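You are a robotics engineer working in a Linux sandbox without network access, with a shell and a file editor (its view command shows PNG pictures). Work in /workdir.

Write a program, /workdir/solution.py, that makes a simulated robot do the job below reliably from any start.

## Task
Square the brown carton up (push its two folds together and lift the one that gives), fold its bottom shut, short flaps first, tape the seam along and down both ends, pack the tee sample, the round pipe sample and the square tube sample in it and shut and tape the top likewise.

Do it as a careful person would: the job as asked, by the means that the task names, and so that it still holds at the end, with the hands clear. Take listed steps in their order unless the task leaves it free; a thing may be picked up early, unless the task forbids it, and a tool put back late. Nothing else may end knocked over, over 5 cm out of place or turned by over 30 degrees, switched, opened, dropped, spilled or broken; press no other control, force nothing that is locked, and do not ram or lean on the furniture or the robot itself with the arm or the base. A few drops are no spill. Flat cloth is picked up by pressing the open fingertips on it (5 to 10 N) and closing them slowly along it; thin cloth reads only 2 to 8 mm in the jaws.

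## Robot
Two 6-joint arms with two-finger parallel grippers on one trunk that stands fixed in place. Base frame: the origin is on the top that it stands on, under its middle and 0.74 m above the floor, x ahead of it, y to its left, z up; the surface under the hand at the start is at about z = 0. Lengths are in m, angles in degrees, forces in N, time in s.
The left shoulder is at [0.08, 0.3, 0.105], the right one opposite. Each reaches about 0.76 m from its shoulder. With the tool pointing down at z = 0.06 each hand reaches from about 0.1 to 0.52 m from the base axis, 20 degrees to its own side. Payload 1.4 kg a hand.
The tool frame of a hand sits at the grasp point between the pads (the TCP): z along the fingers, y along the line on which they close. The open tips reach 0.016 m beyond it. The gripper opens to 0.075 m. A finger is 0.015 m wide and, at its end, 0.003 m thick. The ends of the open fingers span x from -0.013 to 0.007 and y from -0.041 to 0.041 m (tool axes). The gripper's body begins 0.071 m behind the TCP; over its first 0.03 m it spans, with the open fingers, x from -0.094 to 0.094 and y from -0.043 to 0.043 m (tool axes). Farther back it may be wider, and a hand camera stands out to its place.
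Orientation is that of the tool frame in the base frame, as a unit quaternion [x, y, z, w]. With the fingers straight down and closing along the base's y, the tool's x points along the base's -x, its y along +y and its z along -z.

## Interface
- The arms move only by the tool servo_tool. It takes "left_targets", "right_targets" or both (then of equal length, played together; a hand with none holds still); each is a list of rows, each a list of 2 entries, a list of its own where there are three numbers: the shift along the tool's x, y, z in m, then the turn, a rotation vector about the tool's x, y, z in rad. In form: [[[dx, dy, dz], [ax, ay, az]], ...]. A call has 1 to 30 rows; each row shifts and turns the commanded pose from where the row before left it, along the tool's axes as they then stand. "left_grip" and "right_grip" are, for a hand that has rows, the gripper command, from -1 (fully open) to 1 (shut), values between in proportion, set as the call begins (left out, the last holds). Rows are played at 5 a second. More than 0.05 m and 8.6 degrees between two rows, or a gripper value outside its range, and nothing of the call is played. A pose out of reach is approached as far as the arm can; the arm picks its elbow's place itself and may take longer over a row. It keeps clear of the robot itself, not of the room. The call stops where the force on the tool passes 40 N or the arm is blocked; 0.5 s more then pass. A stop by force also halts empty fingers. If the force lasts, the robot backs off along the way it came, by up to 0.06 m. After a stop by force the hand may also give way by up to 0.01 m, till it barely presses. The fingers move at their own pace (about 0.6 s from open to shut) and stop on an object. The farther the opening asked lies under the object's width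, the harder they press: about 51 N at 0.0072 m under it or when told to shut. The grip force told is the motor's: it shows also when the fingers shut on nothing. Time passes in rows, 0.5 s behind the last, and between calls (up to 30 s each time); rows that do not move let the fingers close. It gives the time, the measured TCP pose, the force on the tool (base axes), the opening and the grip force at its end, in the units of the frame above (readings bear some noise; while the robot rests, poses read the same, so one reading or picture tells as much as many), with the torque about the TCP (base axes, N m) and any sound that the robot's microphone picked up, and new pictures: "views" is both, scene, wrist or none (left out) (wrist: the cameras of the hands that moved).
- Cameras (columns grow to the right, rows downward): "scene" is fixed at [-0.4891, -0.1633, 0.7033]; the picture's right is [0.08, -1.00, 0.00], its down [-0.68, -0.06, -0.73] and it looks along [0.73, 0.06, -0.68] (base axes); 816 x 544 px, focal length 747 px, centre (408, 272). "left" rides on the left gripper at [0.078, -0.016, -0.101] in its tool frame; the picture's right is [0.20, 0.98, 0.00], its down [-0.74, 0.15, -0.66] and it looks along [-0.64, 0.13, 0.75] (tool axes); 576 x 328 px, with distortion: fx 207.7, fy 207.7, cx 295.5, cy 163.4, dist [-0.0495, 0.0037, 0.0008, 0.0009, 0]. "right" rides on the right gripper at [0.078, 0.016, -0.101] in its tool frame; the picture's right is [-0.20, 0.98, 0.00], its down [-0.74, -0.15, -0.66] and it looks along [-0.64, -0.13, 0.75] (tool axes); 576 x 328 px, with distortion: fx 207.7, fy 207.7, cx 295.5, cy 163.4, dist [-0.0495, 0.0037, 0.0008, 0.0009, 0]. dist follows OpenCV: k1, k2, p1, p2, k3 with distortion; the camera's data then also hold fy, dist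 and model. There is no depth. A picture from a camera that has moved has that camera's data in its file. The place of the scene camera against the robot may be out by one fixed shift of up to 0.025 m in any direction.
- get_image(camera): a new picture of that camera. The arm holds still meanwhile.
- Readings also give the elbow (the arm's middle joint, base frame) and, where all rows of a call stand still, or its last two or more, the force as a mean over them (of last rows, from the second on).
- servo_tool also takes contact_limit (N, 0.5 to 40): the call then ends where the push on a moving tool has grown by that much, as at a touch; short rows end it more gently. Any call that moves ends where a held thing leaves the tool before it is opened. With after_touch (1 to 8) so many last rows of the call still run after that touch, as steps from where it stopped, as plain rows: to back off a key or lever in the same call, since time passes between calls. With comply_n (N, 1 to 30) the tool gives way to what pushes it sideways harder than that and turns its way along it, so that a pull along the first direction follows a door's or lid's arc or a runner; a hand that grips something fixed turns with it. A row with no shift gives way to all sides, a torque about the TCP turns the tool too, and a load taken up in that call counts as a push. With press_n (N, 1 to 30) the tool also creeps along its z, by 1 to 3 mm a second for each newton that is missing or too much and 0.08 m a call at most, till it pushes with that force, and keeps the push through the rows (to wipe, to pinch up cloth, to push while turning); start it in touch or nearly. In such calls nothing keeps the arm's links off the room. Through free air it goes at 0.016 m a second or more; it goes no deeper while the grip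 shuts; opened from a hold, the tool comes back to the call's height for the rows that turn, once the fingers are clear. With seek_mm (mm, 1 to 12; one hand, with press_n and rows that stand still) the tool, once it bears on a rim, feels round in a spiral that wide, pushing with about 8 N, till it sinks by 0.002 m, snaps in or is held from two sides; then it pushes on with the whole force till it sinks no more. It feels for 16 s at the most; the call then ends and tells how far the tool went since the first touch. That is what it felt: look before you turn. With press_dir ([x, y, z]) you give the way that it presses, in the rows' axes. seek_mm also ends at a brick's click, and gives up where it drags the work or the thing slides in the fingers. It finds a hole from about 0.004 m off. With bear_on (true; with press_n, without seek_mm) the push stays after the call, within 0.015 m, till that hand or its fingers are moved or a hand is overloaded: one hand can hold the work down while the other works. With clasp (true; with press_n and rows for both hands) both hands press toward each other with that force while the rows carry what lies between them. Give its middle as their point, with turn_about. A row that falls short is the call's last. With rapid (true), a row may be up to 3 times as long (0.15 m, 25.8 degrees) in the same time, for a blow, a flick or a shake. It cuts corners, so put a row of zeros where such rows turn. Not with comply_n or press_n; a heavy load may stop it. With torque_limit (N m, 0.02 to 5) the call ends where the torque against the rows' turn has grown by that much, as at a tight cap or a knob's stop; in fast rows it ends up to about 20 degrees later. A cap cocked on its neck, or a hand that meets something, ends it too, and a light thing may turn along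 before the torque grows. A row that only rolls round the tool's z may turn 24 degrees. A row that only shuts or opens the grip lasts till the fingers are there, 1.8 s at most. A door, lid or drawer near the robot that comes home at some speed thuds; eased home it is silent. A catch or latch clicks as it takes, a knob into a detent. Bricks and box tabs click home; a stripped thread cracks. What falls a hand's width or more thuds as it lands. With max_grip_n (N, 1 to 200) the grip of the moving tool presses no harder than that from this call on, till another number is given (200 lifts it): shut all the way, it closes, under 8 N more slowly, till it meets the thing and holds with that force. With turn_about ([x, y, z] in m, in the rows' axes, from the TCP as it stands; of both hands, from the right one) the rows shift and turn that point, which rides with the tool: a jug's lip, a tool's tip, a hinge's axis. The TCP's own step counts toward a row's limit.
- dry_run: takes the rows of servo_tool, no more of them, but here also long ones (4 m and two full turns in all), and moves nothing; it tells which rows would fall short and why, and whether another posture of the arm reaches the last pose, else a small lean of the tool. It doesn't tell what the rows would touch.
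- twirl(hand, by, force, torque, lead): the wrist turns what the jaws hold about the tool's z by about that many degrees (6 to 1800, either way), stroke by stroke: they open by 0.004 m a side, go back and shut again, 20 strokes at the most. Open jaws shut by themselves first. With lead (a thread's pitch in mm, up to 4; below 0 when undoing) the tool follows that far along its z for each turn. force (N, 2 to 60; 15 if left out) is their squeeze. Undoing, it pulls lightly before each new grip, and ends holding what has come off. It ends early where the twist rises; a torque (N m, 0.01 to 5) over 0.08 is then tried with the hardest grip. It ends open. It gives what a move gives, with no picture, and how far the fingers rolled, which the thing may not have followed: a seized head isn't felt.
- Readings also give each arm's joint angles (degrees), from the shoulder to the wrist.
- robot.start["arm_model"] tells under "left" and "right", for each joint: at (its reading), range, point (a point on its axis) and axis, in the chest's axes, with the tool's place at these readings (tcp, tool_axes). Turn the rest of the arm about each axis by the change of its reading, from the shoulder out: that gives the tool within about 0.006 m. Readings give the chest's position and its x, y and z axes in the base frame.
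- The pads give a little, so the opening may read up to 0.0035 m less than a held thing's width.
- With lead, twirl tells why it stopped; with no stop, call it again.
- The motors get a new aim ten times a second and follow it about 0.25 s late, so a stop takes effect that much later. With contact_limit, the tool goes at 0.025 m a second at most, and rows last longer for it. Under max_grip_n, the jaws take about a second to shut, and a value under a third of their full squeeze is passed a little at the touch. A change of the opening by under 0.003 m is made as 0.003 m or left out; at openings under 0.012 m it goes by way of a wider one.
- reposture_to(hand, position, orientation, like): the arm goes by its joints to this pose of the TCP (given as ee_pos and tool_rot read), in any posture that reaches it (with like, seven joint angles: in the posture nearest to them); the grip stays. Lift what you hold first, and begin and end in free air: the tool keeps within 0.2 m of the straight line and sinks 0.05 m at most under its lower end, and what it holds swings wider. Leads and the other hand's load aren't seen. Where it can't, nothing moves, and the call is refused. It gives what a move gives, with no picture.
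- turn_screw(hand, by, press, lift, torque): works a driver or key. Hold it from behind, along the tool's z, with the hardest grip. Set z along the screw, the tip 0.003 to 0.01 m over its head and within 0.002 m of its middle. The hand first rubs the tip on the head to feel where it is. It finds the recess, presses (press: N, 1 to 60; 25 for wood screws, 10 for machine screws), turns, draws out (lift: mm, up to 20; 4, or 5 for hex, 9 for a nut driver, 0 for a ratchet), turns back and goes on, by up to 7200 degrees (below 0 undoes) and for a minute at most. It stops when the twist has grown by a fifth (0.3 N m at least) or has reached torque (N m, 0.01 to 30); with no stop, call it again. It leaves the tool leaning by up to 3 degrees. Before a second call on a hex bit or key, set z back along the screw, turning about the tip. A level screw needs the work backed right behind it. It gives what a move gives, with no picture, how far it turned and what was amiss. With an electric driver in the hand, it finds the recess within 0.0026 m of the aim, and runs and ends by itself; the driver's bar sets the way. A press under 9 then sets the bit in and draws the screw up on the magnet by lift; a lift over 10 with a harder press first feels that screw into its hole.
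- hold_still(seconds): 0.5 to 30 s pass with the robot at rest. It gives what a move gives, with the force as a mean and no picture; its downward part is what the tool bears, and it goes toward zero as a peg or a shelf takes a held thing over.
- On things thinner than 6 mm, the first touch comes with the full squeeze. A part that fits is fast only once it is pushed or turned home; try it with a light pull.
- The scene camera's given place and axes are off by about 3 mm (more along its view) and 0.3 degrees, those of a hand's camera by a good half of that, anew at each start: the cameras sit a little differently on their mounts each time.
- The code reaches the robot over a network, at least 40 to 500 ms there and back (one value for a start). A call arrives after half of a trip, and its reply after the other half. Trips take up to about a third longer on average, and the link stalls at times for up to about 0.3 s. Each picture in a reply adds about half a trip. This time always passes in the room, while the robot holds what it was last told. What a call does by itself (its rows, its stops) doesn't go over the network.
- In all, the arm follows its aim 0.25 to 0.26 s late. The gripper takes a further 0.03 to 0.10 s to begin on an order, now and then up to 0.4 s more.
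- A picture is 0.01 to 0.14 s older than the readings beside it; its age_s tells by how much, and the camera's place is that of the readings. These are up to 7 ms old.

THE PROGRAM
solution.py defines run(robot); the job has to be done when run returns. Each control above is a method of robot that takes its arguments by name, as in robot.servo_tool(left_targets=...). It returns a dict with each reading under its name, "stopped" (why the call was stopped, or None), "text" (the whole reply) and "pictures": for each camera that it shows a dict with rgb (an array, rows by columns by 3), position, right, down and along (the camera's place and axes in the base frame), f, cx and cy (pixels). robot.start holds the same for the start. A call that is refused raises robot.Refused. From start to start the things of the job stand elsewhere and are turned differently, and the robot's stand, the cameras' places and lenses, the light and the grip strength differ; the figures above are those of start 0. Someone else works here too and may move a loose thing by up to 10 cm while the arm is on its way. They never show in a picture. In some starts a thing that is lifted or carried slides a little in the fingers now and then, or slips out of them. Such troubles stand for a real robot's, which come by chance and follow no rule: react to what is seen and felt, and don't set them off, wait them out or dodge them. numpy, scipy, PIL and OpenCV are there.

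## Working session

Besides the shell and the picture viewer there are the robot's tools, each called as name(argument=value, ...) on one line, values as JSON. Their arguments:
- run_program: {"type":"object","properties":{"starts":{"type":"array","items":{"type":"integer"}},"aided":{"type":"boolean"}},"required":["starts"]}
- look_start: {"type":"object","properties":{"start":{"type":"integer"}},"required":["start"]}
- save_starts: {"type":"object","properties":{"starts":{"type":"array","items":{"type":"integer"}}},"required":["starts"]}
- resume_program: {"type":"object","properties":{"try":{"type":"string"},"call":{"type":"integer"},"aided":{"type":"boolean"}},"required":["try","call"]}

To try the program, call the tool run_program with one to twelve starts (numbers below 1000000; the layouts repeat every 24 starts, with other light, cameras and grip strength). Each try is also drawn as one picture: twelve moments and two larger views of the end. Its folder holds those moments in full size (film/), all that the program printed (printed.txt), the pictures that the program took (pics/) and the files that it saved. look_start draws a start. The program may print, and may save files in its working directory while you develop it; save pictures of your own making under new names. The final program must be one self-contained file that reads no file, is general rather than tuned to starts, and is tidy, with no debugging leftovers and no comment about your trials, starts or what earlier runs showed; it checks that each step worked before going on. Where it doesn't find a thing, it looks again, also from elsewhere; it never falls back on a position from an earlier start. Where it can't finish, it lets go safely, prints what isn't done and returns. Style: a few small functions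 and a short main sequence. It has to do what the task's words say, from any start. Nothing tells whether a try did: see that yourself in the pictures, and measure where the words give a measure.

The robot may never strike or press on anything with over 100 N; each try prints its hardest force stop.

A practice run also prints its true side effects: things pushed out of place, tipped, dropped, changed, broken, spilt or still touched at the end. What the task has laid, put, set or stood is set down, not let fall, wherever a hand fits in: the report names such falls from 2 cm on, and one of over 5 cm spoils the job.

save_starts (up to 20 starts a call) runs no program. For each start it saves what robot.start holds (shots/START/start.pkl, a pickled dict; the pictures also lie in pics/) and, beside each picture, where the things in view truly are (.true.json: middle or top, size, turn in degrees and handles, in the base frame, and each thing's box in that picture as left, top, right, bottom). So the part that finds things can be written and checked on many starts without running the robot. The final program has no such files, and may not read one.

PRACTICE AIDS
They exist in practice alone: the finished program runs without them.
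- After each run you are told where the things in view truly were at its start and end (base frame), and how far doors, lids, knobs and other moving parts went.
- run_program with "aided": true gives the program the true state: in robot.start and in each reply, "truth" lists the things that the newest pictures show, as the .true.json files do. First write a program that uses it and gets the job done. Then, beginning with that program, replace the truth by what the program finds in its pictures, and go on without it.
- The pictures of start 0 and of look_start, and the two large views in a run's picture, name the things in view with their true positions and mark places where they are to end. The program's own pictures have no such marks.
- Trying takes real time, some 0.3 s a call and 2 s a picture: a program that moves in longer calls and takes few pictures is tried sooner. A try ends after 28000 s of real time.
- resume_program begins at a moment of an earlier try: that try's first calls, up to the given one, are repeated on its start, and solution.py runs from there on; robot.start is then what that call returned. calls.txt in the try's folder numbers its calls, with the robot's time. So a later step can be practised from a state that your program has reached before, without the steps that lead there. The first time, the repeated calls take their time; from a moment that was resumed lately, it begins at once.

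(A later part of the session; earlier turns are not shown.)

```bash
cd /workdir && cat src/i_tape.py src/y_main.py src/k_pack.py
```

```text
# ---------------------------------------------------------------- taping

ROLLER = T((.141, -.05, .029), rz(-5))      # on the gun
RIM = LONG + WALL + .0125                   # where the roller runs on an end wall


def seam(c):
    """The frame of the seam: x runs from the right end, where the tape starts, to the left one."""
    return c.pose @ T(Z * (c.height + HINGE[FAR] + WALL / 2), rz(180))


def gun_at(Q, x, z, slope):
    """The gun with its roller at x and z of the seam Q, and its handle leading and rising by slope."""
    return Q @ T((x, 0, z), ry(-slope) @ frame(Y, -X)) @ inv(ROLLER)


def check_hold(b):
    """Looks how the gun sits in the fingers."""
    load, b.load[R] = b.load[R], NOTHING
    views, b.load[R] = b.look(), load
    held = Held(b.pose(R), *b.held)
    share, x, _, _ = locate(b, held, views, held.x, .02)
    print('#hold', round(share, 2), I(x * V(1000, 1000, 1000, 1, 1, 1)))
    if share < .3 or b.gap(R) < .015:
        raise Trouble('the tape gun has slipped')
    b.held = b.gun, held.slipped(x)


def hold_seam(b):
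    """The open left hand presses both long flaps flat, and leans against the gun that is to come."""
    c = b.carton
    b.move(L, on_top(c, -.04, 0, .045, 0, 42), .01)
    for z, ahead, down, gap in ((.025, 0, 4, .06), (.01, .5, 10, .049), (0, 2, 14, .042)):
        b.push[L] = [(c.pose[:3, :3] @ V(ahead, 0, -down), END)]
        b.play({L: line(b.goal[L], on_top(c, -.04, 0, z, 0, 45), .004)}, {L: jaws(gap)})
    b.bear(L, c.pose[:3, :3] @ V(3, 0, -17 if c.height == UPRIGHT else -19))
    b.say('hold', L)
    b.carton = see(b, c.but(upper=np.full(4, 90)))


def hold_aside(b):
    """The left hand makes way for the gun, and holds the carton down by its far edge."""
    c = b.carton
    b.relax(L)
    b.move(L, on_top(c, -.04, 0, .03, 0, 45), .01)
    lane = box(c.pose, (-.25, -.029, 0), (.15, .029, 1))
    angles = choose(lambda *x: b.fit(L, [on_top(c, -.035, .06, z, *x) for z in (0, .03)], ('carton', 'arm'), 0, [lane]),
                    (-45, 42, -25), (20, 10, 45), .012)
    print('#aside', I(angles))
    b.move(L, on_top(c, -.035, .06, .03, *angles), grip=1)
    b.settle(L)
    b.move(L, on_top(c, -.035, .06, 0, *angles), .008)
    b.press(L, c.pose[:3, :3] @ V(-1.2, 0, -8))
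    b.bear(L, c.pose[:3, :3] @ V(-2.5, 0, -16))
    b.say('side', L)


def stroke(b):
    """Rolls the tape up the right end, along the seam and down the left end, and tilts the gun to cut it."""
    def roll(x, z, slope, ahead=0, down=0):
        b.push[R] = [(Q[:3, 0] * ahead - Z * down, roller)]
        b.play({R: line(b.goal[R], gun_at(Q @ T(steer), x, z, slope) @ inv(hold), .006, 3)})
        b.gunsay(Q, (x, z, slope, ahead, down), roller)
        x, y, z = xf(inv(Q) @ b.pose(R), roller)
        if abs(y) > .025 or (abs(x) < .1 and z < -.012):
            raise Trouble('the tape gun is off its way')
        steer[1] = np.clip(steer[1] - .6 * y, -.015, .015)
        return x, z

    Q, hold, steer = seam(b.carton) @ T(Y * -.004 * (b.carton.height == BOTTOM_UP)), b.held[1], np.zeros(3)
    roller = xf(hold, ROLLER[:3, 3])
    for ahead in (0, 2.5, 5, 5):
        roll(-RIM, -.06, 93, ahead)
    for z in (-.045, -.028):
        wall = roll(-RIM, z, 92, 5, -2)[0]
    for up in np.arange(-.016, .03, .004):
        x, z = roll(wall, up, 90, 4.5, -2)
        if x > wall + .012 and z > -.005:
            break
    z = roll(max(x + .004, -.105), z, 86, 2, 5)[1]
    z = roll(-.085, z, 80, 0, 9)[1]
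    x, z = roll(-.06, z, 72, 0, 10)
    hold_aside(b)
    b.mark('aside')
    aim = -.06
    while x < .085 and aim < .13:
        aim += np.clip((.095 - x) / 2, .008, .028)
        x, z = roll(aim, z, 66 - 120 * aim, 0, 10)
    for aim in np.arange(aim, .17, .005):
        if roll(aim, z, 54, 0, 5.5)[1] < z - .003:
            break
    z -= .0125
    roll(RIM + .003, z - .003, 42, 0, 1)
    for first in np.arange(.006, .03, .004):
        if roll(RIM, z - first, 38, -2, 1)[1] < z - .005:
            break
    for depth in (first, max(first, .024), .042, .06):
        roll(RIM, z - depth, 38, -5.8, 1)
    for slope in (46, 54, 60, 66, 72):
        roll(RIM, z - .06, slope, -4.5)
        if slope > 50 and 'snap' in b.now['text']:
            break
    roll(RIM + .025, z - .06, slope)
    roll(RIM + .025, .045, 66)
    b.relax(L, R)
    b.move(L, backed(b.goal[L], .022), .012)


def bare(b, views):
    """Where the tape belongs, from end to end: 1 where the views show none, 0 where they do, else not a number."""
    Q, leg = seam(b.carton), np.linspace(-.04, -.008, 4)
    P = np.vstack([V(-.114, 0, leg), V(np.linspace(-.1, .1, 17), 0, 0), V(.114, 0, leg[::-1])])
    normals = np.where(P[:, 2:] < 0, X * np.sign(P[:, :1]), Z) @ Q[:3, :3].T
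    across = xf(Q, P + V(-.05, -.01, .01, .05)[:, None, None] * Y)
    votes = []
    for view in views:
        view.screens = []
        r, _, blue = view.logs(1)
        tint, rays = view.at(r - blue, view.pixels(across)), view.pose[:3, 3] - across[1]
        clear = ~view.hidden(across) & (tint > .27) & ((rays * normals).sum(1) > .25 * norm(rays, axis=1))
        strip, card = (np.where(clear[k], tint[k], np.nan) for k in ([1, 2], [0, 3]))
        votes.append(np.fmax(*strip) - np.fmin(*card) - abs(np.nan_to_num(card[0] - card[1])))
    print('#tint', I(np.nan_to_num(np.fmax.reduce(votes), nan=-9.9) * 10))
    return np.heaviside(.14 - np.fmax.reduce(votes), 0)


def taped(b):
    """Whether the tape runs along the seam and down both ends."""
    b.carton = see(b, *[b.carton.but(upper=(94, a, 94, a)) for a in (90, 53)])
    Q, views = seam(b.carton), b.look()
    for h, x, way in ((L, .114, -X - Z * .7), (R, -.114, X - Z * .7), (L, .04, -Z), (R, -.04, -Z)):
        if np.isnan(bare(b, views)[slice(12, None) if h == L else slice(13)]).any():
            with suppress(Blocked):
                b.peer(h, xf(Q, (x, 0, -.02)), Q[:3, :3] @ way, .22)
                views += b.look(h, 'scene')
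    parts = np.split(bare(b, views), (4, 21))
    return b.carton.x[4 + NEAR] > 80 and all((part == 1).sum() < min(2, (part == 0).sum()) for part in parts)


def tape(b):
    """Tapes the seam on top. After the second one the gun goes back where it was found."""
    if b.carton.x[4 + NEAR] > 80 and taped(b):
        return
    slide(b, TAPING)
    pick(b, b.gun)
    rest = b.gun.home if b.carton.height == UPRIGHT else b.gun.x
    approach(b, b.carton, lambda: {R: gun_at(seam(b.carton), -.16, -.06, 93) @ inv(b.held[1]),
                                   L: on_top(b.carton, -.045, 0, .07, 0, 36)}, {L: .071})
    b.settle(L, R)
    check_hold(b)
    b.gunsay(seam(b.carton), (0,) * 5, xf(b.held[1], ROLLER[:3, 3]))
    b.move(R, gun_at(seam(b.carton), -.16, -.06, 93) @ inv(b.held[1]))
    hold_seam(b)
    b.settle(R)
    b.mark('held')
    stroke(b)
    with suppress(Blocked):
        withdraw(b, L)
    put(b, free_spot(b, rest, (.02, .02, 12))[0])
    b.mark('put')
    if not taped(b):
        raise Trouble('the tape does not cover the seam')


# ---------------------------------------------------------------- the job

STEPS = (('finding the things', survey), ('making room', make_room), ('squaring the carton up', square_up),
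         ('turning it bottom up', turn_bottom_up), ('folding its bottom', shut), ('taping its bottom', tape),
         ('turning it upright', turn_upright), ('packing the tee', lambda b: pack(b, Tee)),
         ('packing the pipe', lambda b: pack(b, Pipe)), ('packing the tube', lambda b: pack(b, Tube)),
         ('folding its top', shut), ('taping its top', tape), ('putting things back', tidy))


def unload(b):
    """Sets down what the right hand still holds."""
    if b.held:
        put(b, free_spot(b, b.held[0].x, (.1, .1, 45))[0])


def let_go(b):
    """Takes the force off, backs the hands away and sets down what the right one holds."""
    b.relax(L, R)
    if b.held and b.gap(R) < .002:
        release(b, .03)
    for h in BASE:
        with suppress(Trouble):
            b.goal[h] = b.pose(h)
            if not (h == R and b.held) and b.now[h + '_gripper_force'] > 10 and b.gap(h) > .0005:
                b.grip(h, jaws(min(b.gap(h) + .02, .075)))
            b.move(h, eased(backed(b.goal[h], .025), h), .01)
    with suppress(Trouble):
        withdraw(b, L)
    with suppress(Trouble):
        unload(b)
        withdraw(b, R)


def review(b):
    """Finds the carton anew after a trouble, whatever has become of it."""
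    c, guesses = b.carton, []
    if c.height == LYING and c.x[4:].max() < 45:
        guesses = [c.but(angle=a) for a in (2, 30, 55, 90)] + [c.but(FOLDING, 88, height=BOTTOM_UP)]
    elif c.height != UPRIGHT and c.x[4:].min() > 80:
        guesses = turned(c.but(FOLDING))
    b.carton, views = see(b, c, *guesses), b.look()
    for i in range(4) if b.carton.height else ():
        guesses = [b.carton.folded(i, a) for a in (3, 55) if a < b.carton.x[4 + i] - 25]
        b.carton = (guesses and find(b, [b.carton] + guesses, views, (.01, .01, 3)) or b.carton).but()
    if b.carton.x[4 + FAR] < 38:                         # the short flaps may not be far enough in
        b.carton.x[4:] = np.minimum(b.carton.x[4:], 75)


def attempt(b, step):
    """Does a step, up to four times over; gives the last trouble if it never worked."""
    for again in range(4):
        try:
            if again and step is not survey:
                unload(b)
                review(b)
            return step(b)
        except Trouble as why:
            trouble = why
            b.oops(why)
            let_go(b)
    return trouble


def job(b):
    for i, (name, step) in enumerate(STEPS):
        if i < b.done: continue
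        trouble = attempt(b, step)
        if trouble:
            print(f'Not done: {", ".join(name for name, _ in STEPS[i:])} ({trouble}).')
            return
        b.done = i + 1; b.mark(f's{i}')
        if i == b.last: return
    print('The carton is packed and taped.')


# ---------------------------------------------------------------- packing

BERTHS = {Tee: (.047, 10), Pipe: (-.047, 0), Tube: (.005, 0)}     # across the carton, and how the hand leans there


def fetch(b, thing):
    """Takes a sample straight from above. One that lies too far off for that is first set down nearer."""
    for _ in range(3):
        see(b, thing, least=.5)
        if best_grasp(b, thing, True)[0] > .002:
            return pick(b, thing, True)
        if best_grasp(b, thing, skip=(Gun.name, *b.samples))[0] < -.002:
            draw_near(b)
        bring_closer(b, thing)
    raise Trouble(f'the {thing.name} cannot be taken from above')


def pack(b, kind):
    """Sets a sample down in the middle of the carton's length, where the short flaps will pass over it."""
    def inside(y, z, lean):
        return b.carton.pose @ T((0, y, z), rx(lean) @ pointing(0, 90))

    thing, (y, lean) = b.samples[kind.name], BERTHS[kind]
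    withdraw(b, L)
    fetch(b, thing)
    approach(b, b.carton, lambda: {R: inside(.005, .24, 19)})
    b.settle(R)
    M = inside(y, .007, lean) @ T(-b.held[1][:3, 3] * (0, 1, 1))
    way = [inside(.005, .24, 19), inside(.005, .17, 8), inside(0, .125, 0), shift(M, Z * .045)]
    for pose in way:
        b.move(R, pose, .015)
        b.settle(R)
        b.say('in', R)
    lower(b, M)
    if dist(b.pose(R), M)[0] > .016:
        raise Trouble(f'the {thing.name} does not go down into the carton')
    release(b, .009)
    del b.samples[thing.name], b.solids[thing.name]
    for pose in way[::-1]:
        b.move(R, pose, .015)
```

```bash
cd /workdir && cat src/j_bench.py src/d_things.py
```

```text
# ---------------------------------------------------------------- making room on the bench

FOOT = grid(np.linspace(-.21, .21, 15), (-.096, 0, .096), [.015])     # of the leaflet
HOOK = V(.153, -.052, .053)     # the rim of the gun's roller


def leaflet_room(b, M, P, radii=0):
    """How far the leaflet, at the poses M, stays from these balls."""
    return outside(xf(inv(M), P), radii, b.leaflet.solids(np.zeros(3)))


def by_edge(h, M, up, pitch, off=0, aslant=0):
    """Jaws on the side edge of the leaflet's face."""
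    edge = T(xf(Leaflet.parts[0], V(.2 * SIDE[h], .006, up)), rz(-SIDE[h] * aslant))
    return M @ edge @ T(axes=Leaflet.parts[0, :3, :3] @ pointing(180 * (h == R), pitch)) @ T(Z * -off)


def swung(h, M, angle):
    """Where the leaflet gets to when its edge is drawn forward till it has turned by the angle."""
    pivot = T((-.087 * SIDE[h], -.03, 0))
    return M @ pivot @ flat(0, 0, -SIDE[h] * angle) @ inv(pivot)


def move_leaflet(b, need, usual, span):
    """Takes the leaflet by an edge and slides it to a pose near the usual one for which need(pose) is above 0.

    Where no hand can line up with an edge, the open jaws first swing the leaflet round."""
    def room(h, swing, x, y, yaw, up, pitch):
        M, start = flat(x, y, yaw), b.leaflet.pose
        hand = [by_edge(h, place, up, pitch, off, aslant) for off in (0, .04)
                for place, aslant in ((start, swing), (swung(h, start, swing), 0), (M, 0))]
        folded = ik(h, np.stack(np.broadcast_arrays(*hand)))[0][..., 2].max(0)
        return np.min([need(M), b.fit(h, hand, ('leaflet', 'arm'), .04) * 5 + .01, (170 - folded) / 300,
                       outside(xf(M, FOOT), 0, b.obstacles(['leaflet'])) * 5], 0)

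    def best(h, swing):
        x = choose(lambda *x: room(h, swing, *x), (*usual, .13, 15), (*span, .1, 13), .02)
        return min(room(h, swing, *x), .015) - .03 * norm(x[:2] - usual[:2]) - swing / 2000, h, swing, x

    def plan():
        choices = [best(h, 0) for h in BASE]
        if max(choices)[0] < -.012:
            choices += [best(h, swing) for h in BASE for swing in (14, 26)]
        choice[:] = _, h, swing, x = max(choices)
        print('#leaflet', h, swing, I(x * V(1000, 1000, 1, 1000, 1)), round(float(room(h, swing, *x)), 3))
        return {h: by_edge(h, b.leaflet.pose, *x[3:], .04, swing)}

    choice = []
    approach(b, b.leaflet, plan, {L: .05, R: .05})
    (_, h, swing, x), start = choice, b.leaflet.pose
    if b.leaflet.home is None:
        b.leaflet.home = b.leaflet.x.copy()
    for off in (.035, 0):
        b.move(h, by_edge(h, start, *x[3:], off, swing), .01)
        b.settle(h)
    b.play({h: [by_edge(h, swung(h, start, a), *x[3:], 0, swing - a) for a in range(swing + 1)]})
    b.grip(h, 1)
    b.say('edge', h)
    if b.gap(h) > .001:
        b.follow({h: [by_edge(h, M, *x[3:]) for M in line(swung(h, start, swing), flat(*x[:3]), .01, 1.5)]})
        b.say('slid', h)
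        b.relax(h)
        b.leaflet.x = x[:3]
        note(b, b.leaflet)
    b.grip(h, jaws(.04))
    b.move(h, b.goal[h] @ T(Z * -.04), .01)
    see(b, b.leaflet, least=.45)


def rake(b, thing):
    """Draws a far sample nearer with the nose of the gun that the right hand holds; tells whether there was room."""
    def hook(turn, lean, drawn, z):
        head = deg(np.arctan2(*(p - BASE[R])[1::-1]))
        u = rz(head + turn)[..., 0]
        behind = abs(u @ thing.pose[:3, :3]) @ thing.half + .022 - drawn
        axes = rz(head) @ ry(90 - lean) @ rx(180) @ rz(9)
        return T(p + u * behind[..., None] + Z * z, axes) @ T(-HOOK) @ inv(b.held[1])

    def room(turn, first, last, drawn):
        poses = [hook(turn, *at, z) for at in ((first, 0), (last, drawn)) for z in (.005, .07)]
        lane = p + Z * .01 + V(1, .7, .4)[:, None] * (poses[2] - poses[0])[..., None, :3, 3]
        return np.minimum(b.fit(R, poses, (thing.name, 'arm')), outside(lane, .02, b.obstacles([thing.name])))

    p = thing.pose[:3, 3]
    usual = 0, 18, 10, np.clip(distance(thing) - .5, .11, .16)
    turn, first, last, drawn = x = choose(room, usual, (35, 22, 25, .04), .015)
    print('#rake', thing.name, I(x * V(1, 1, 1, 1000)), round(float(room(*x)), 3))
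    if room(*x) < -.01:
        return False
    bring(b, {R: hook(turn, first, 0, .08)})
    b.say('hover', R)
    with suppress(Short):
        b.move(R, hook(turn, first, 0, -.014), .005)
    z = (b.pose(R) - hook(turn, first, 0, 0))[2, 3]
    b.say(f'hook {z:.3f}', R)
    with suppress(Short):
        b.play({R: line(hook(turn, first, .003, min(z, .015)), hook(turn, last, drawn, min(z, .015) + .003), .006)})
    b.say('raked', R)
    step = (drawn - .02) * unit((hook(turn, 0, .1, 0) - hook(turn, 0, 0, 0))[:2, 3])
    b.solids[thing.name] = [part for t in (0, .33, .67, 1) for part in thing.solids(thing.x + V(*step * t, 0))]
    thing.x[:2] += step * .6
    with suppress(Short):
        b.nudge(R, Z * .07, .015)
    return True


def lane(thing):
    """The strip of the bench along which a far sample is drawn."""
    return box(flat(*thing.x[:2], deg(np.arctan2(*(thing.x[:2] - BASE[R][:2])[::-1]))), (-.2, -.07, -1), (0, .07, 1))


def draw_near(b, zone=()):
    """Rakes the samples one by one, each over a clear bench, till the right hand reaches them all."""
    for _ in range(7):
        far = out_of_reach(b)
        if not far:
            return
        lanes = [lane(thing) for thing in far]
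        for thing in sorted(b.samples.values(), key=distance):
            if thing not in far and within(thing, lanes):
                with suppress(Blocked):
                    bring_closer(b, thing, [*zone, *lanes])
        pick(b, b.gun)
        check_hold(b)
        raked = next((thing for thing in far if rake(b, thing)), far[0])
        del lanes[far.index(raked)]
        put(b, free_spot(b, b.gun.x, (.35, .35, 90), [*zone, *lanes])[0])
        for thing in far:
            if norm(thing.x[:2] - raked.x[:2]) < .2:
                inspect(b, thing)


def foreseen(b):
    """The robot as it will be when the carton stands open for packing."""
    carton = b.carton if b.carton.height == UPRIGHT else turned(b.carton.but(TAPING))[1]
    return unladen(b, carton=carton.solids(carton.x))


def bring_closer(b, thing, zone=()):
    """Sets a sample down outside the zone, if possible where it can be taken straight from above."""
    others = [other for other in (b.gun, *b.samples.values()) if other is not thing]
    if best_grasp(b, thing)[0] < 0:
        _, grasp, x = best_grasp(b, thing, skip=[other.name for other in others])
        P, radii, _, _ = b.balls(R, ik(R, thing.pose @ grasp.pose(*x))[0], grasp.opening)
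        for other in others:
            set_aside(b, other, [*zone, *[box(T(p), [-r - .015] * 3, [r + .015] * 3) for p, r in zip(P, radii)]])
    pick(b, thing)
    usual, later = (.5, -.35, yaw_of(b.pose(R) @ b.held[1])), foreseen(b)
    for again in ([g.pose(*g.usual) for g in thing.grasps(True)], [inv(b.held[1])]):
        spot, room = free_spot(b, usual, (.25, .35, 90), zone, lambda pose: np.max(
            [grasp_room(later, thing, pose @ M, .06) for M in again], 0) - .006)
        if room > 0:
            break
    put(b, spot)
    see(b, thing, least=.5)


def work_zone(b):
    """The part of the bench that the carton is going to pass over, with room for the right hand at its end."""
    def area(M, x0, x1, y0, y1):
        return box(M, (x0, y0, -1), (x1, y1, 1))

    flats = [lerp(b.carton.pose, OPENING, t) for t in (.2, .6, 1)]
    tubes = [lerp(OPENING, TIPPING, t) for t in (.5, 1)] + [FOLDING, TAPING]
    return ([area(M, -.12, .265, -.13, .13) for M in flats] + [area(OPENING, .2, .335, -.1, .06)]
            + [area(M, -.12, .12, -.13, .13) for M in tubes] + [area(M, 0, .2, -.07, .07) for M in tubes])


def distance(thing):
    return norm(thing.x[:2] - BASE[R][:2])


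def out_of_reach(b):
    """The samples that lie too far off for the right hand, the nearest first."""
    return [thing for thing in sorted(b.samples.values(), key=distance)
            if distance(thing) > .53 and best_grasp(unladen(b), thing, skip=(Gun.name, *b.samples))[0] < .007]


def arm_room(b):
    """Balls that fill the arms where they come near the leaflet: at the carton, and out at the samples."""
    hands = [(L, anchor(OPENING)), (L, on_top(b.carton.but(TAPING, height=UPRIGHT), -.035, .06, 0, -42, 45))]
    lanes = []
    for thing in b.samples.values():
        room, grasp, x = best_grasp(b, thing, skip=list(b.solids))
        if room < .007:
            lanes.append((np.linspace(BASE[R], V(*thing.x[:2], .06), 12), [.06] * 12))
        elif distance(thing) > .45:
            hands.append((R, thing.pose @ grasp.pose(*x)))
    return [np.concatenate(part) for part in zip(*[b.balls(h, ik(h, M)[0], 0)[:2] for h, M in hands], *lanes)]


def make_room(b):
    """Gets the leaflet and the small things out of the carton's way, and the samples within reach."""
    def need(M):
        return np.minimum(leaflet_room(b, M, *arms), outside(xf(M, FOOT), 0, zone) + .006)

    arms, zone = arm_room(b), work_zone(b)
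    for least in (-.007, -.012, -.02):
        if need(b.leaflet.pose) < least:
            with suppress(Blocked):
                move_leaflet(b, need, b.leaflet.x, (.3, .3, 40))
    b.mark('leaflet')
    zone.append(solid(T(), [-Y], [.12]))
    draw_near(b, zone)
    set_aside(b, b.gun, zone[:-1])
    for thing in sorted(b.samples.values(), key=distance):
        if within(thing, zone[:-1]) or best_grasp(foreseen(b), thing, skip=(Gun.name, *b.samples))[0] < .002:
            bring_closer(b, thing, zone)


def astray(thing):
    return thing.home is not None and (V(*dist(thing.pose, flat(*thing.home))) > (.035, 26)).any()


def tidy(b):
    """Puts back what was moved, first sliding the carton from the leaflet's place, and takes the hands away."""
    def room(x, y, yaw):
        C = flat(x, y, yaw)
        pins = [pin_room(b, h, [C @ T(Z * .07)], usual, ('carton', 'arm', 'leaflet')) for h, usual in PINS.items()]
        return np.min([leaflet_room(b, flat(*b.leaflet.home), xf(C, base)) + .007,
                       clearance(b, xf(C, base), ('carton', 'leaflet'))] + pins, 0)

    base = grid(np.linspace(-.114, .114, 9), np.linspace(-.08, .08, 7), [0])
    for _ in range(3):
        if astray(see(b, b.gun)):
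            pick(b, b.gun)
            put(b, free_spot(b, b.gun.home, (.02, .02, 12))[0])
        if astray(b.leaflet):
            if leaflet_room(b, flat(*b.leaflet.home), xf(b.carton.pose, base)) < -.012:
                slide(b, flat(*choose(room, b.carton.x[:3], (.15, .15, 35), .015)))
            move_leaflet(b, lambda M: leaflet_room(b, M, xf(b.carton.pose, base)) + .015, b.leaflet.home, (.02, .02, 20))
    for h in BASE:
        withdraw(b, h)
    if astray(b.gun) or astray(b.leaflet):
        raise Trouble('not everything is back in its place')


# ---------------------------------------------------------------- the things

LONG, SHORT, FLAP, WALL = .11, .075, .075, .004     # half sides within the carton, a flap's length, the card
LYING, BOTTOM_UP, UPRIGHT = 0, .127, .053           # the height of the middle of the walls
SHUT = V(94, 90, 94, 90)
HINGE = V(.0465, .0505, .0465, .0505)               # from the middle of the walls to the hinge of each flap


class Grasp:
    """Jaws that open so far and shut to this width, in the frame S on a thing.

    The hand may vary its place along S, its head, its pitch and its roll by the span."""

    def __init__(self, S, pitch, span, width, opening, aside=0):
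        self.S, self.usual, self.span = S, (0, 0, pitch, 0), span
        self.width, self.opening, self.aside = width, opening, aside

    def pose(self, along, head, pitch, roll):
        return self.S @ T(V(along, 0, 0), pointing(head, pitch, roll)) @ T(Y * self.aside)


class Thing:
    """Something on the bench at x (place, turn and what else may vary), with shapes, their poses and colour probes.

    A probe is a set of points with a score each for bench, card, orange, red, green and plain."""
    spread, span, parts = V(.02, .02, 8), V(.13, .13, 30), T()[None]
    home = None                                     # where it was before the robot moved it
    contrast = 1                                    # how much of its outline stands out

    def __init__(self, *x):
        self.x = V(*x)

    @property
    def pose(self):
        return flat(*self.x[:3])

    def poses(self, x):
        return np.broadcast_to(flat(*x) @ self.parts, (len(self.shapes), 4, 4))

    def solids(self, x):
        return [solid(M, s.normals, s.offsets) for s, M in zip(self.shapes, self.poses(x))]


class Leaflet(Thing):
    name, contrast, parts = 'leaflet', .58, T([(0, -.0965, 0), (0, 0, 0)], rx(V(-26.8, 0)))
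    shapes = [block((-.21, 0, 0), (.21, .001, .297), PLAIN, .02),
              block((-.21, -.096, 0), (.21, .096, .001), PLAIN, .02)]
    probes = [(xf(parts[0], grid(np.linspace(-.2, .2, 9), [0], np.linspace(.008, .285, 7))), (-2, .5, .5, 0, -1, .5)),
              (xf(parts[0], grid([-.15, -.05, .05, .15], [0], [.05, .07, .17, .19])), (-1, .8, .8, 0, -1, -.4)),
              (xf(parts[0], grid(np.linspace(-.2, .2, 9), [0], [.008])), (-1, -.5, -1, -1, -1, .4)),
              (grid(np.linspace(-.24, .24, 11), [-.112], [0]), (.7, .3, 0, 0, 0, -.7)),
              (grid([-.235, .235], [-.1, -.08], [0]), (.5, .2, 0, 0, 0, -.5))]

    def solids(self, x):
        return [solid(flat(*x), [X, -X, Z, (0, -.893, .451), (0, .977, .214), -Y], [.21, .21, .266, .087, .094, .097])]


class Gun(Thing):
    name = 'tape gun'
    shapes = [drum(.038, .01, .053, .005, .053, ORANGE), drum(.038, .01, .037, .005, .055, RED),
              block((-.153, -.028, .015), (-.028, -.006, .043), RED, .008)]
    probes = [(grid(np.linspace(-.145, -.04, 8), [-.017], [.035]), (-.5, -.5, 0, 1, -.5, -.3)),
              (grid([.02, .056], [-.008, .028], [.055]), (-.3, -.3, 0, .6, -.3, -.2)),
              (rz(np.arange(0, 360, 45))[:, :, 0] * .045 + (.038, .01, .052), (-.4, 0, .6, 0, -.4, -.2))]

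    balls = np.array([(.141, -.05, .029, .028), (.093, -.021, .029, .03), (.038, .01, .029, .058)]
                     + [(x, -.017, .029, .022) for x in (-.04, -.075, -.11, -.14)])
    weight, span = 4.2, V(.13, .13, 60)

    def solids(self, x):
        return [box(flat(*x), (-.154, -.03, 0), (0, 0, .045)), box(flat(*x), (-.02, -.063, 0), (.154, .063, .058))]

    def grasps(self, upright):
        return [Grasp(T((-.062, -.018, .023), rz(175)), 80, (.008, 1, 15, 28), .022, .06)]


class Carton(Thing):
    """x goes on with the angle of its walls and those of its upper flaps. It lies as long as its height is 0."""
    name, height, lower = 'carton', LYING, np.zeros(4)
    spread = V(.02, .02, 8, 6, 2, 2, 2, 2)
    shapes = ([block((0, -w, -h), (WALL, w, h), CARD) for w, h in zip((SHORT, LONG) * 2, HINGE)]
              + [block((-WALL / 2, WALL - w, 0), (WALL / 2, w - WALL, FLAP), CARD) for w in (SHORT, LONG) * 4])

    def but(self, pose=None, angle=None, upper=None, **others):
        """A guess at the carton after a change."""
        guess = copy(self)
        guess.x = np.r_[self.x[:3] if pose is None else (*pose[:2, 3], yaw_of(pose)),
                        self.x[3] if angle is None else angle, self.x[4:] if upper is None else upper]
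        vars(guess).update({'spread': Carton.spread, **others})
        return guess

    def folded(self, flap, angle):
        this = np.arange(8) == 4 + flap
        return self.but(upper=np.where(this, angle, self.x)[4:], spread=np.where(this, 7, Carton.spread))

    def poses(self, x):
        """Poses of the walls (facing +x, +y, -x, -y), their upper flaps and their lower flaps."""
        side = rz(-x[3])[:, 0] * SHORT
        middle = T(Z * self.height) if self.height else T(ry(-x[3])[:, 0] * SHORT + Z * WALL, rx(-90))
        walls = flat(*x[:3]) @ middle @ T([X * LONG, -side, -X * LONG, side], rz(V(90 - x[3], 90, 270 - x[3], 270)))
        return np.concatenate([walls] + [walls @ T(axes=rx(a)) @ T(V(WALL / 2, 0, HINGE), ry(-bent))
                                         for a, bent in ((0, x[4:]), (180, self.lower))])

    @property
    def probes(self):
        P = marks(self.shapes, self.poses(np.r_[0, 0, 0, self.x[3:]]))
        middle, half = (P.max(0) + P.min(0)) / 2, (P.max(0) - P.min(0)) / 2
        rim = grid(*[np.linspace(-1, 1, 7)] * 2, [0])
        return [(middle + (P[::len(P) // 70] - middle) * .9, (-1.5, 1, 1, 0, -.5, -.5)),
                (rim[abs(rim).max(1) == 1] * (half + .012) + middle * (1, 1, 0), (.3, -.3, 0, 0, 0, 0))]


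class Sample(Thing):
    """A grey piece of metal; half is half its size, and width is what the jaws hold of it."""
    spread, span, weight = V(.015, .015, 15), V(.13, .13, 90), 1

    @property
    def probes(self):
        ring = grid(*[np.linspace(-1, 1, 5)] * 2, [0])
        P = marks(self.shapes, self.poses(np.zeros(3)))
        return [(P[::3] * .8 + Z * .003, (-1, -1, -1, -1, -1, 1)),
                (ring[abs(ring).max(1) == 1] * (self.half + .007), (.5, 0, 0, 0, 0, -.5))]

    @property
    def balls(self):
        return V(V(-1, 0, 1) * (self.half[0] - self.half[1]), 0, self.half[2], self.half[1] + .004)

    def solids(self, x):
        return [box(flat(*x), self.half * (-1, -1, 0), self.half * (1, 1, 2))]

    def grasps(self, upright):
        z, span = (self.half[2] * 2 - .003, (.001, 1, 7, 3)) if upright else (self.half[2] + .007, (.018, 28, 55, 12))
        return [Grasp(T(Z * z, rz(head)), 90, span, self.width, self.width + .04) for head in (0, 180)]


class Tee(Sample):
    name, half, width = 'tee sample', V(.04, .024, .018), .005
    shapes = [block((-.04, -.024, 0), (.04, .024, .005), PLAIN, .006),
              block((-.04, -.0025, 0), (.04, .0025, .036), PLAIN, .006)]


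class Pipe(Sample):
    name, half = 'round pipe sample', V(.024, .024, .019)
    shapes = [drum(0, 0, .024, 0, .038, PLAIN)]

    def grasps(self, upright):
        """Upright, it is taken by its wall."""
        z, *way = (.036, (.0001, 90, 7, 3), .006, .024, .022) if upright else (.026, (.0001, 90, 55, 12), .048, .075)
        return [Grasp(T(Z * z, rz(head - self.x[2])), 90, *way) for head in (0, 180)]


class Tube(Sample):
    name, half, width = 'square tube sample', V(.045, .015, .015), .03
    shapes = [block((-.045, -.015, 0), (.045, .015, .03), PLAIN, .006)]


class Held(Thing):
    """A thing in a hand that is at a known pose; x is by how much it has slipped and turned there."""
    spread = V(.004, .004, .004, 2.5, 6, 2.5)

    def __init__(self, hand, thing, hold):
        super().__init__(*np.zeros(6))
        self.hand, self.shapes, self.hold = hand, thing.shapes, hold

    def slipped(self, x):
        return T(x[:3], rot(rad(x[3:]))) @ self.hold

    def poses(self, x):
        return np.broadcast_to(self.hand @ self.slipped(x), (len(self.shapes), 4, 4))


def locate(b, thing, views, x, play):
    """Fits the thing's numbers and the robot's misreadings together; gives the share of outline met first."""
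    n, strain = len(x), np.zeros(len(DOUBT))
    for h, pushes in b.push.items():
        strain[SLOT[h]:][:9] = sum(norm(force) for force, _ in pushes + b.borne[h]) / 15
    doubt = b.doubt + np.diag(DOUBT * strain) ** 2
    for view in views:
        view.screens = [] if isinstance(thing, (Carton, Leaflet)) else b.solids.get('carton', []) + b.solids.get('leaflet', [])
    x, spread, share = refine(views, thing.shapes, lambda x: (thing.poses(x[:n]), [v.camera(x[n:]) for v in views]),
                              np.r_[x, b.fix], block_diag(np.diag(thing.spread ** 2), doubt), play)
    return share, x[:n], x[n:], spread[n:, n:]


def seek(b, thing, views, span, play):
    """The best fit for the thing within the span around where it was last."""
    def vacant(x, y):
        return outside(V(x, y, .003)[..., None, :], 0, taken) > 0

    taken = b.obstacles([thing.name, 'clutter', 'wall']) if isinstance(thing, Sample) else []
    fit = locate(b, thing, views, thing.x, play)
    if fit[0] > (.7 * thing.contrast if norm(fit[1][:2] - thing.x[:2]) < .015 else .85) and vacant(*fit[1][:2]):
        return fit
    b.align(views)
    span, step, probes = V(*span), np.minimum(V(*span) / 4, (.025, .025, 12)), thing.probes
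    x = optimise(lambda *x: suit(views, probes, flat(*x)) + 9 * vacant(*x[:2]), thing.x[:3], span, step,
                 int(np.prod(1 + 2 * span / step)))
    fits = fit, locate(b, thing, views, np.r_[x, thing.x[3:]], play)
    return max(((share * vacant(*x[:2]), x, *rest) for share, x, *rest in fits), key=lambda fit: fit[0])


def note(b, thing):
    b.solids[thing.name] = thing.solids(thing.x)


def find(b, guesses, views, span=None, play=.02, least=.3):
    """Gives that guess at a thing which the views bear out best, in doubt the first, and notes where it is."""
    fits = [(seek(b, guess, views, span or guess.span, play), guess) for guess in guesses]
    (share, x, fix, doubt), thing = max(fits, key=lambda fit: fit[0][0] + .015 * (fit[1] is guesses[0]))
    if share < least * thing.contrast:
        return None
    thing.x, thing.share = x, share
    note(b, thing)
    if share > .7 and not b.held and not any(b.push.values()):
        b.correct(fix, doubt)
    return thing
```

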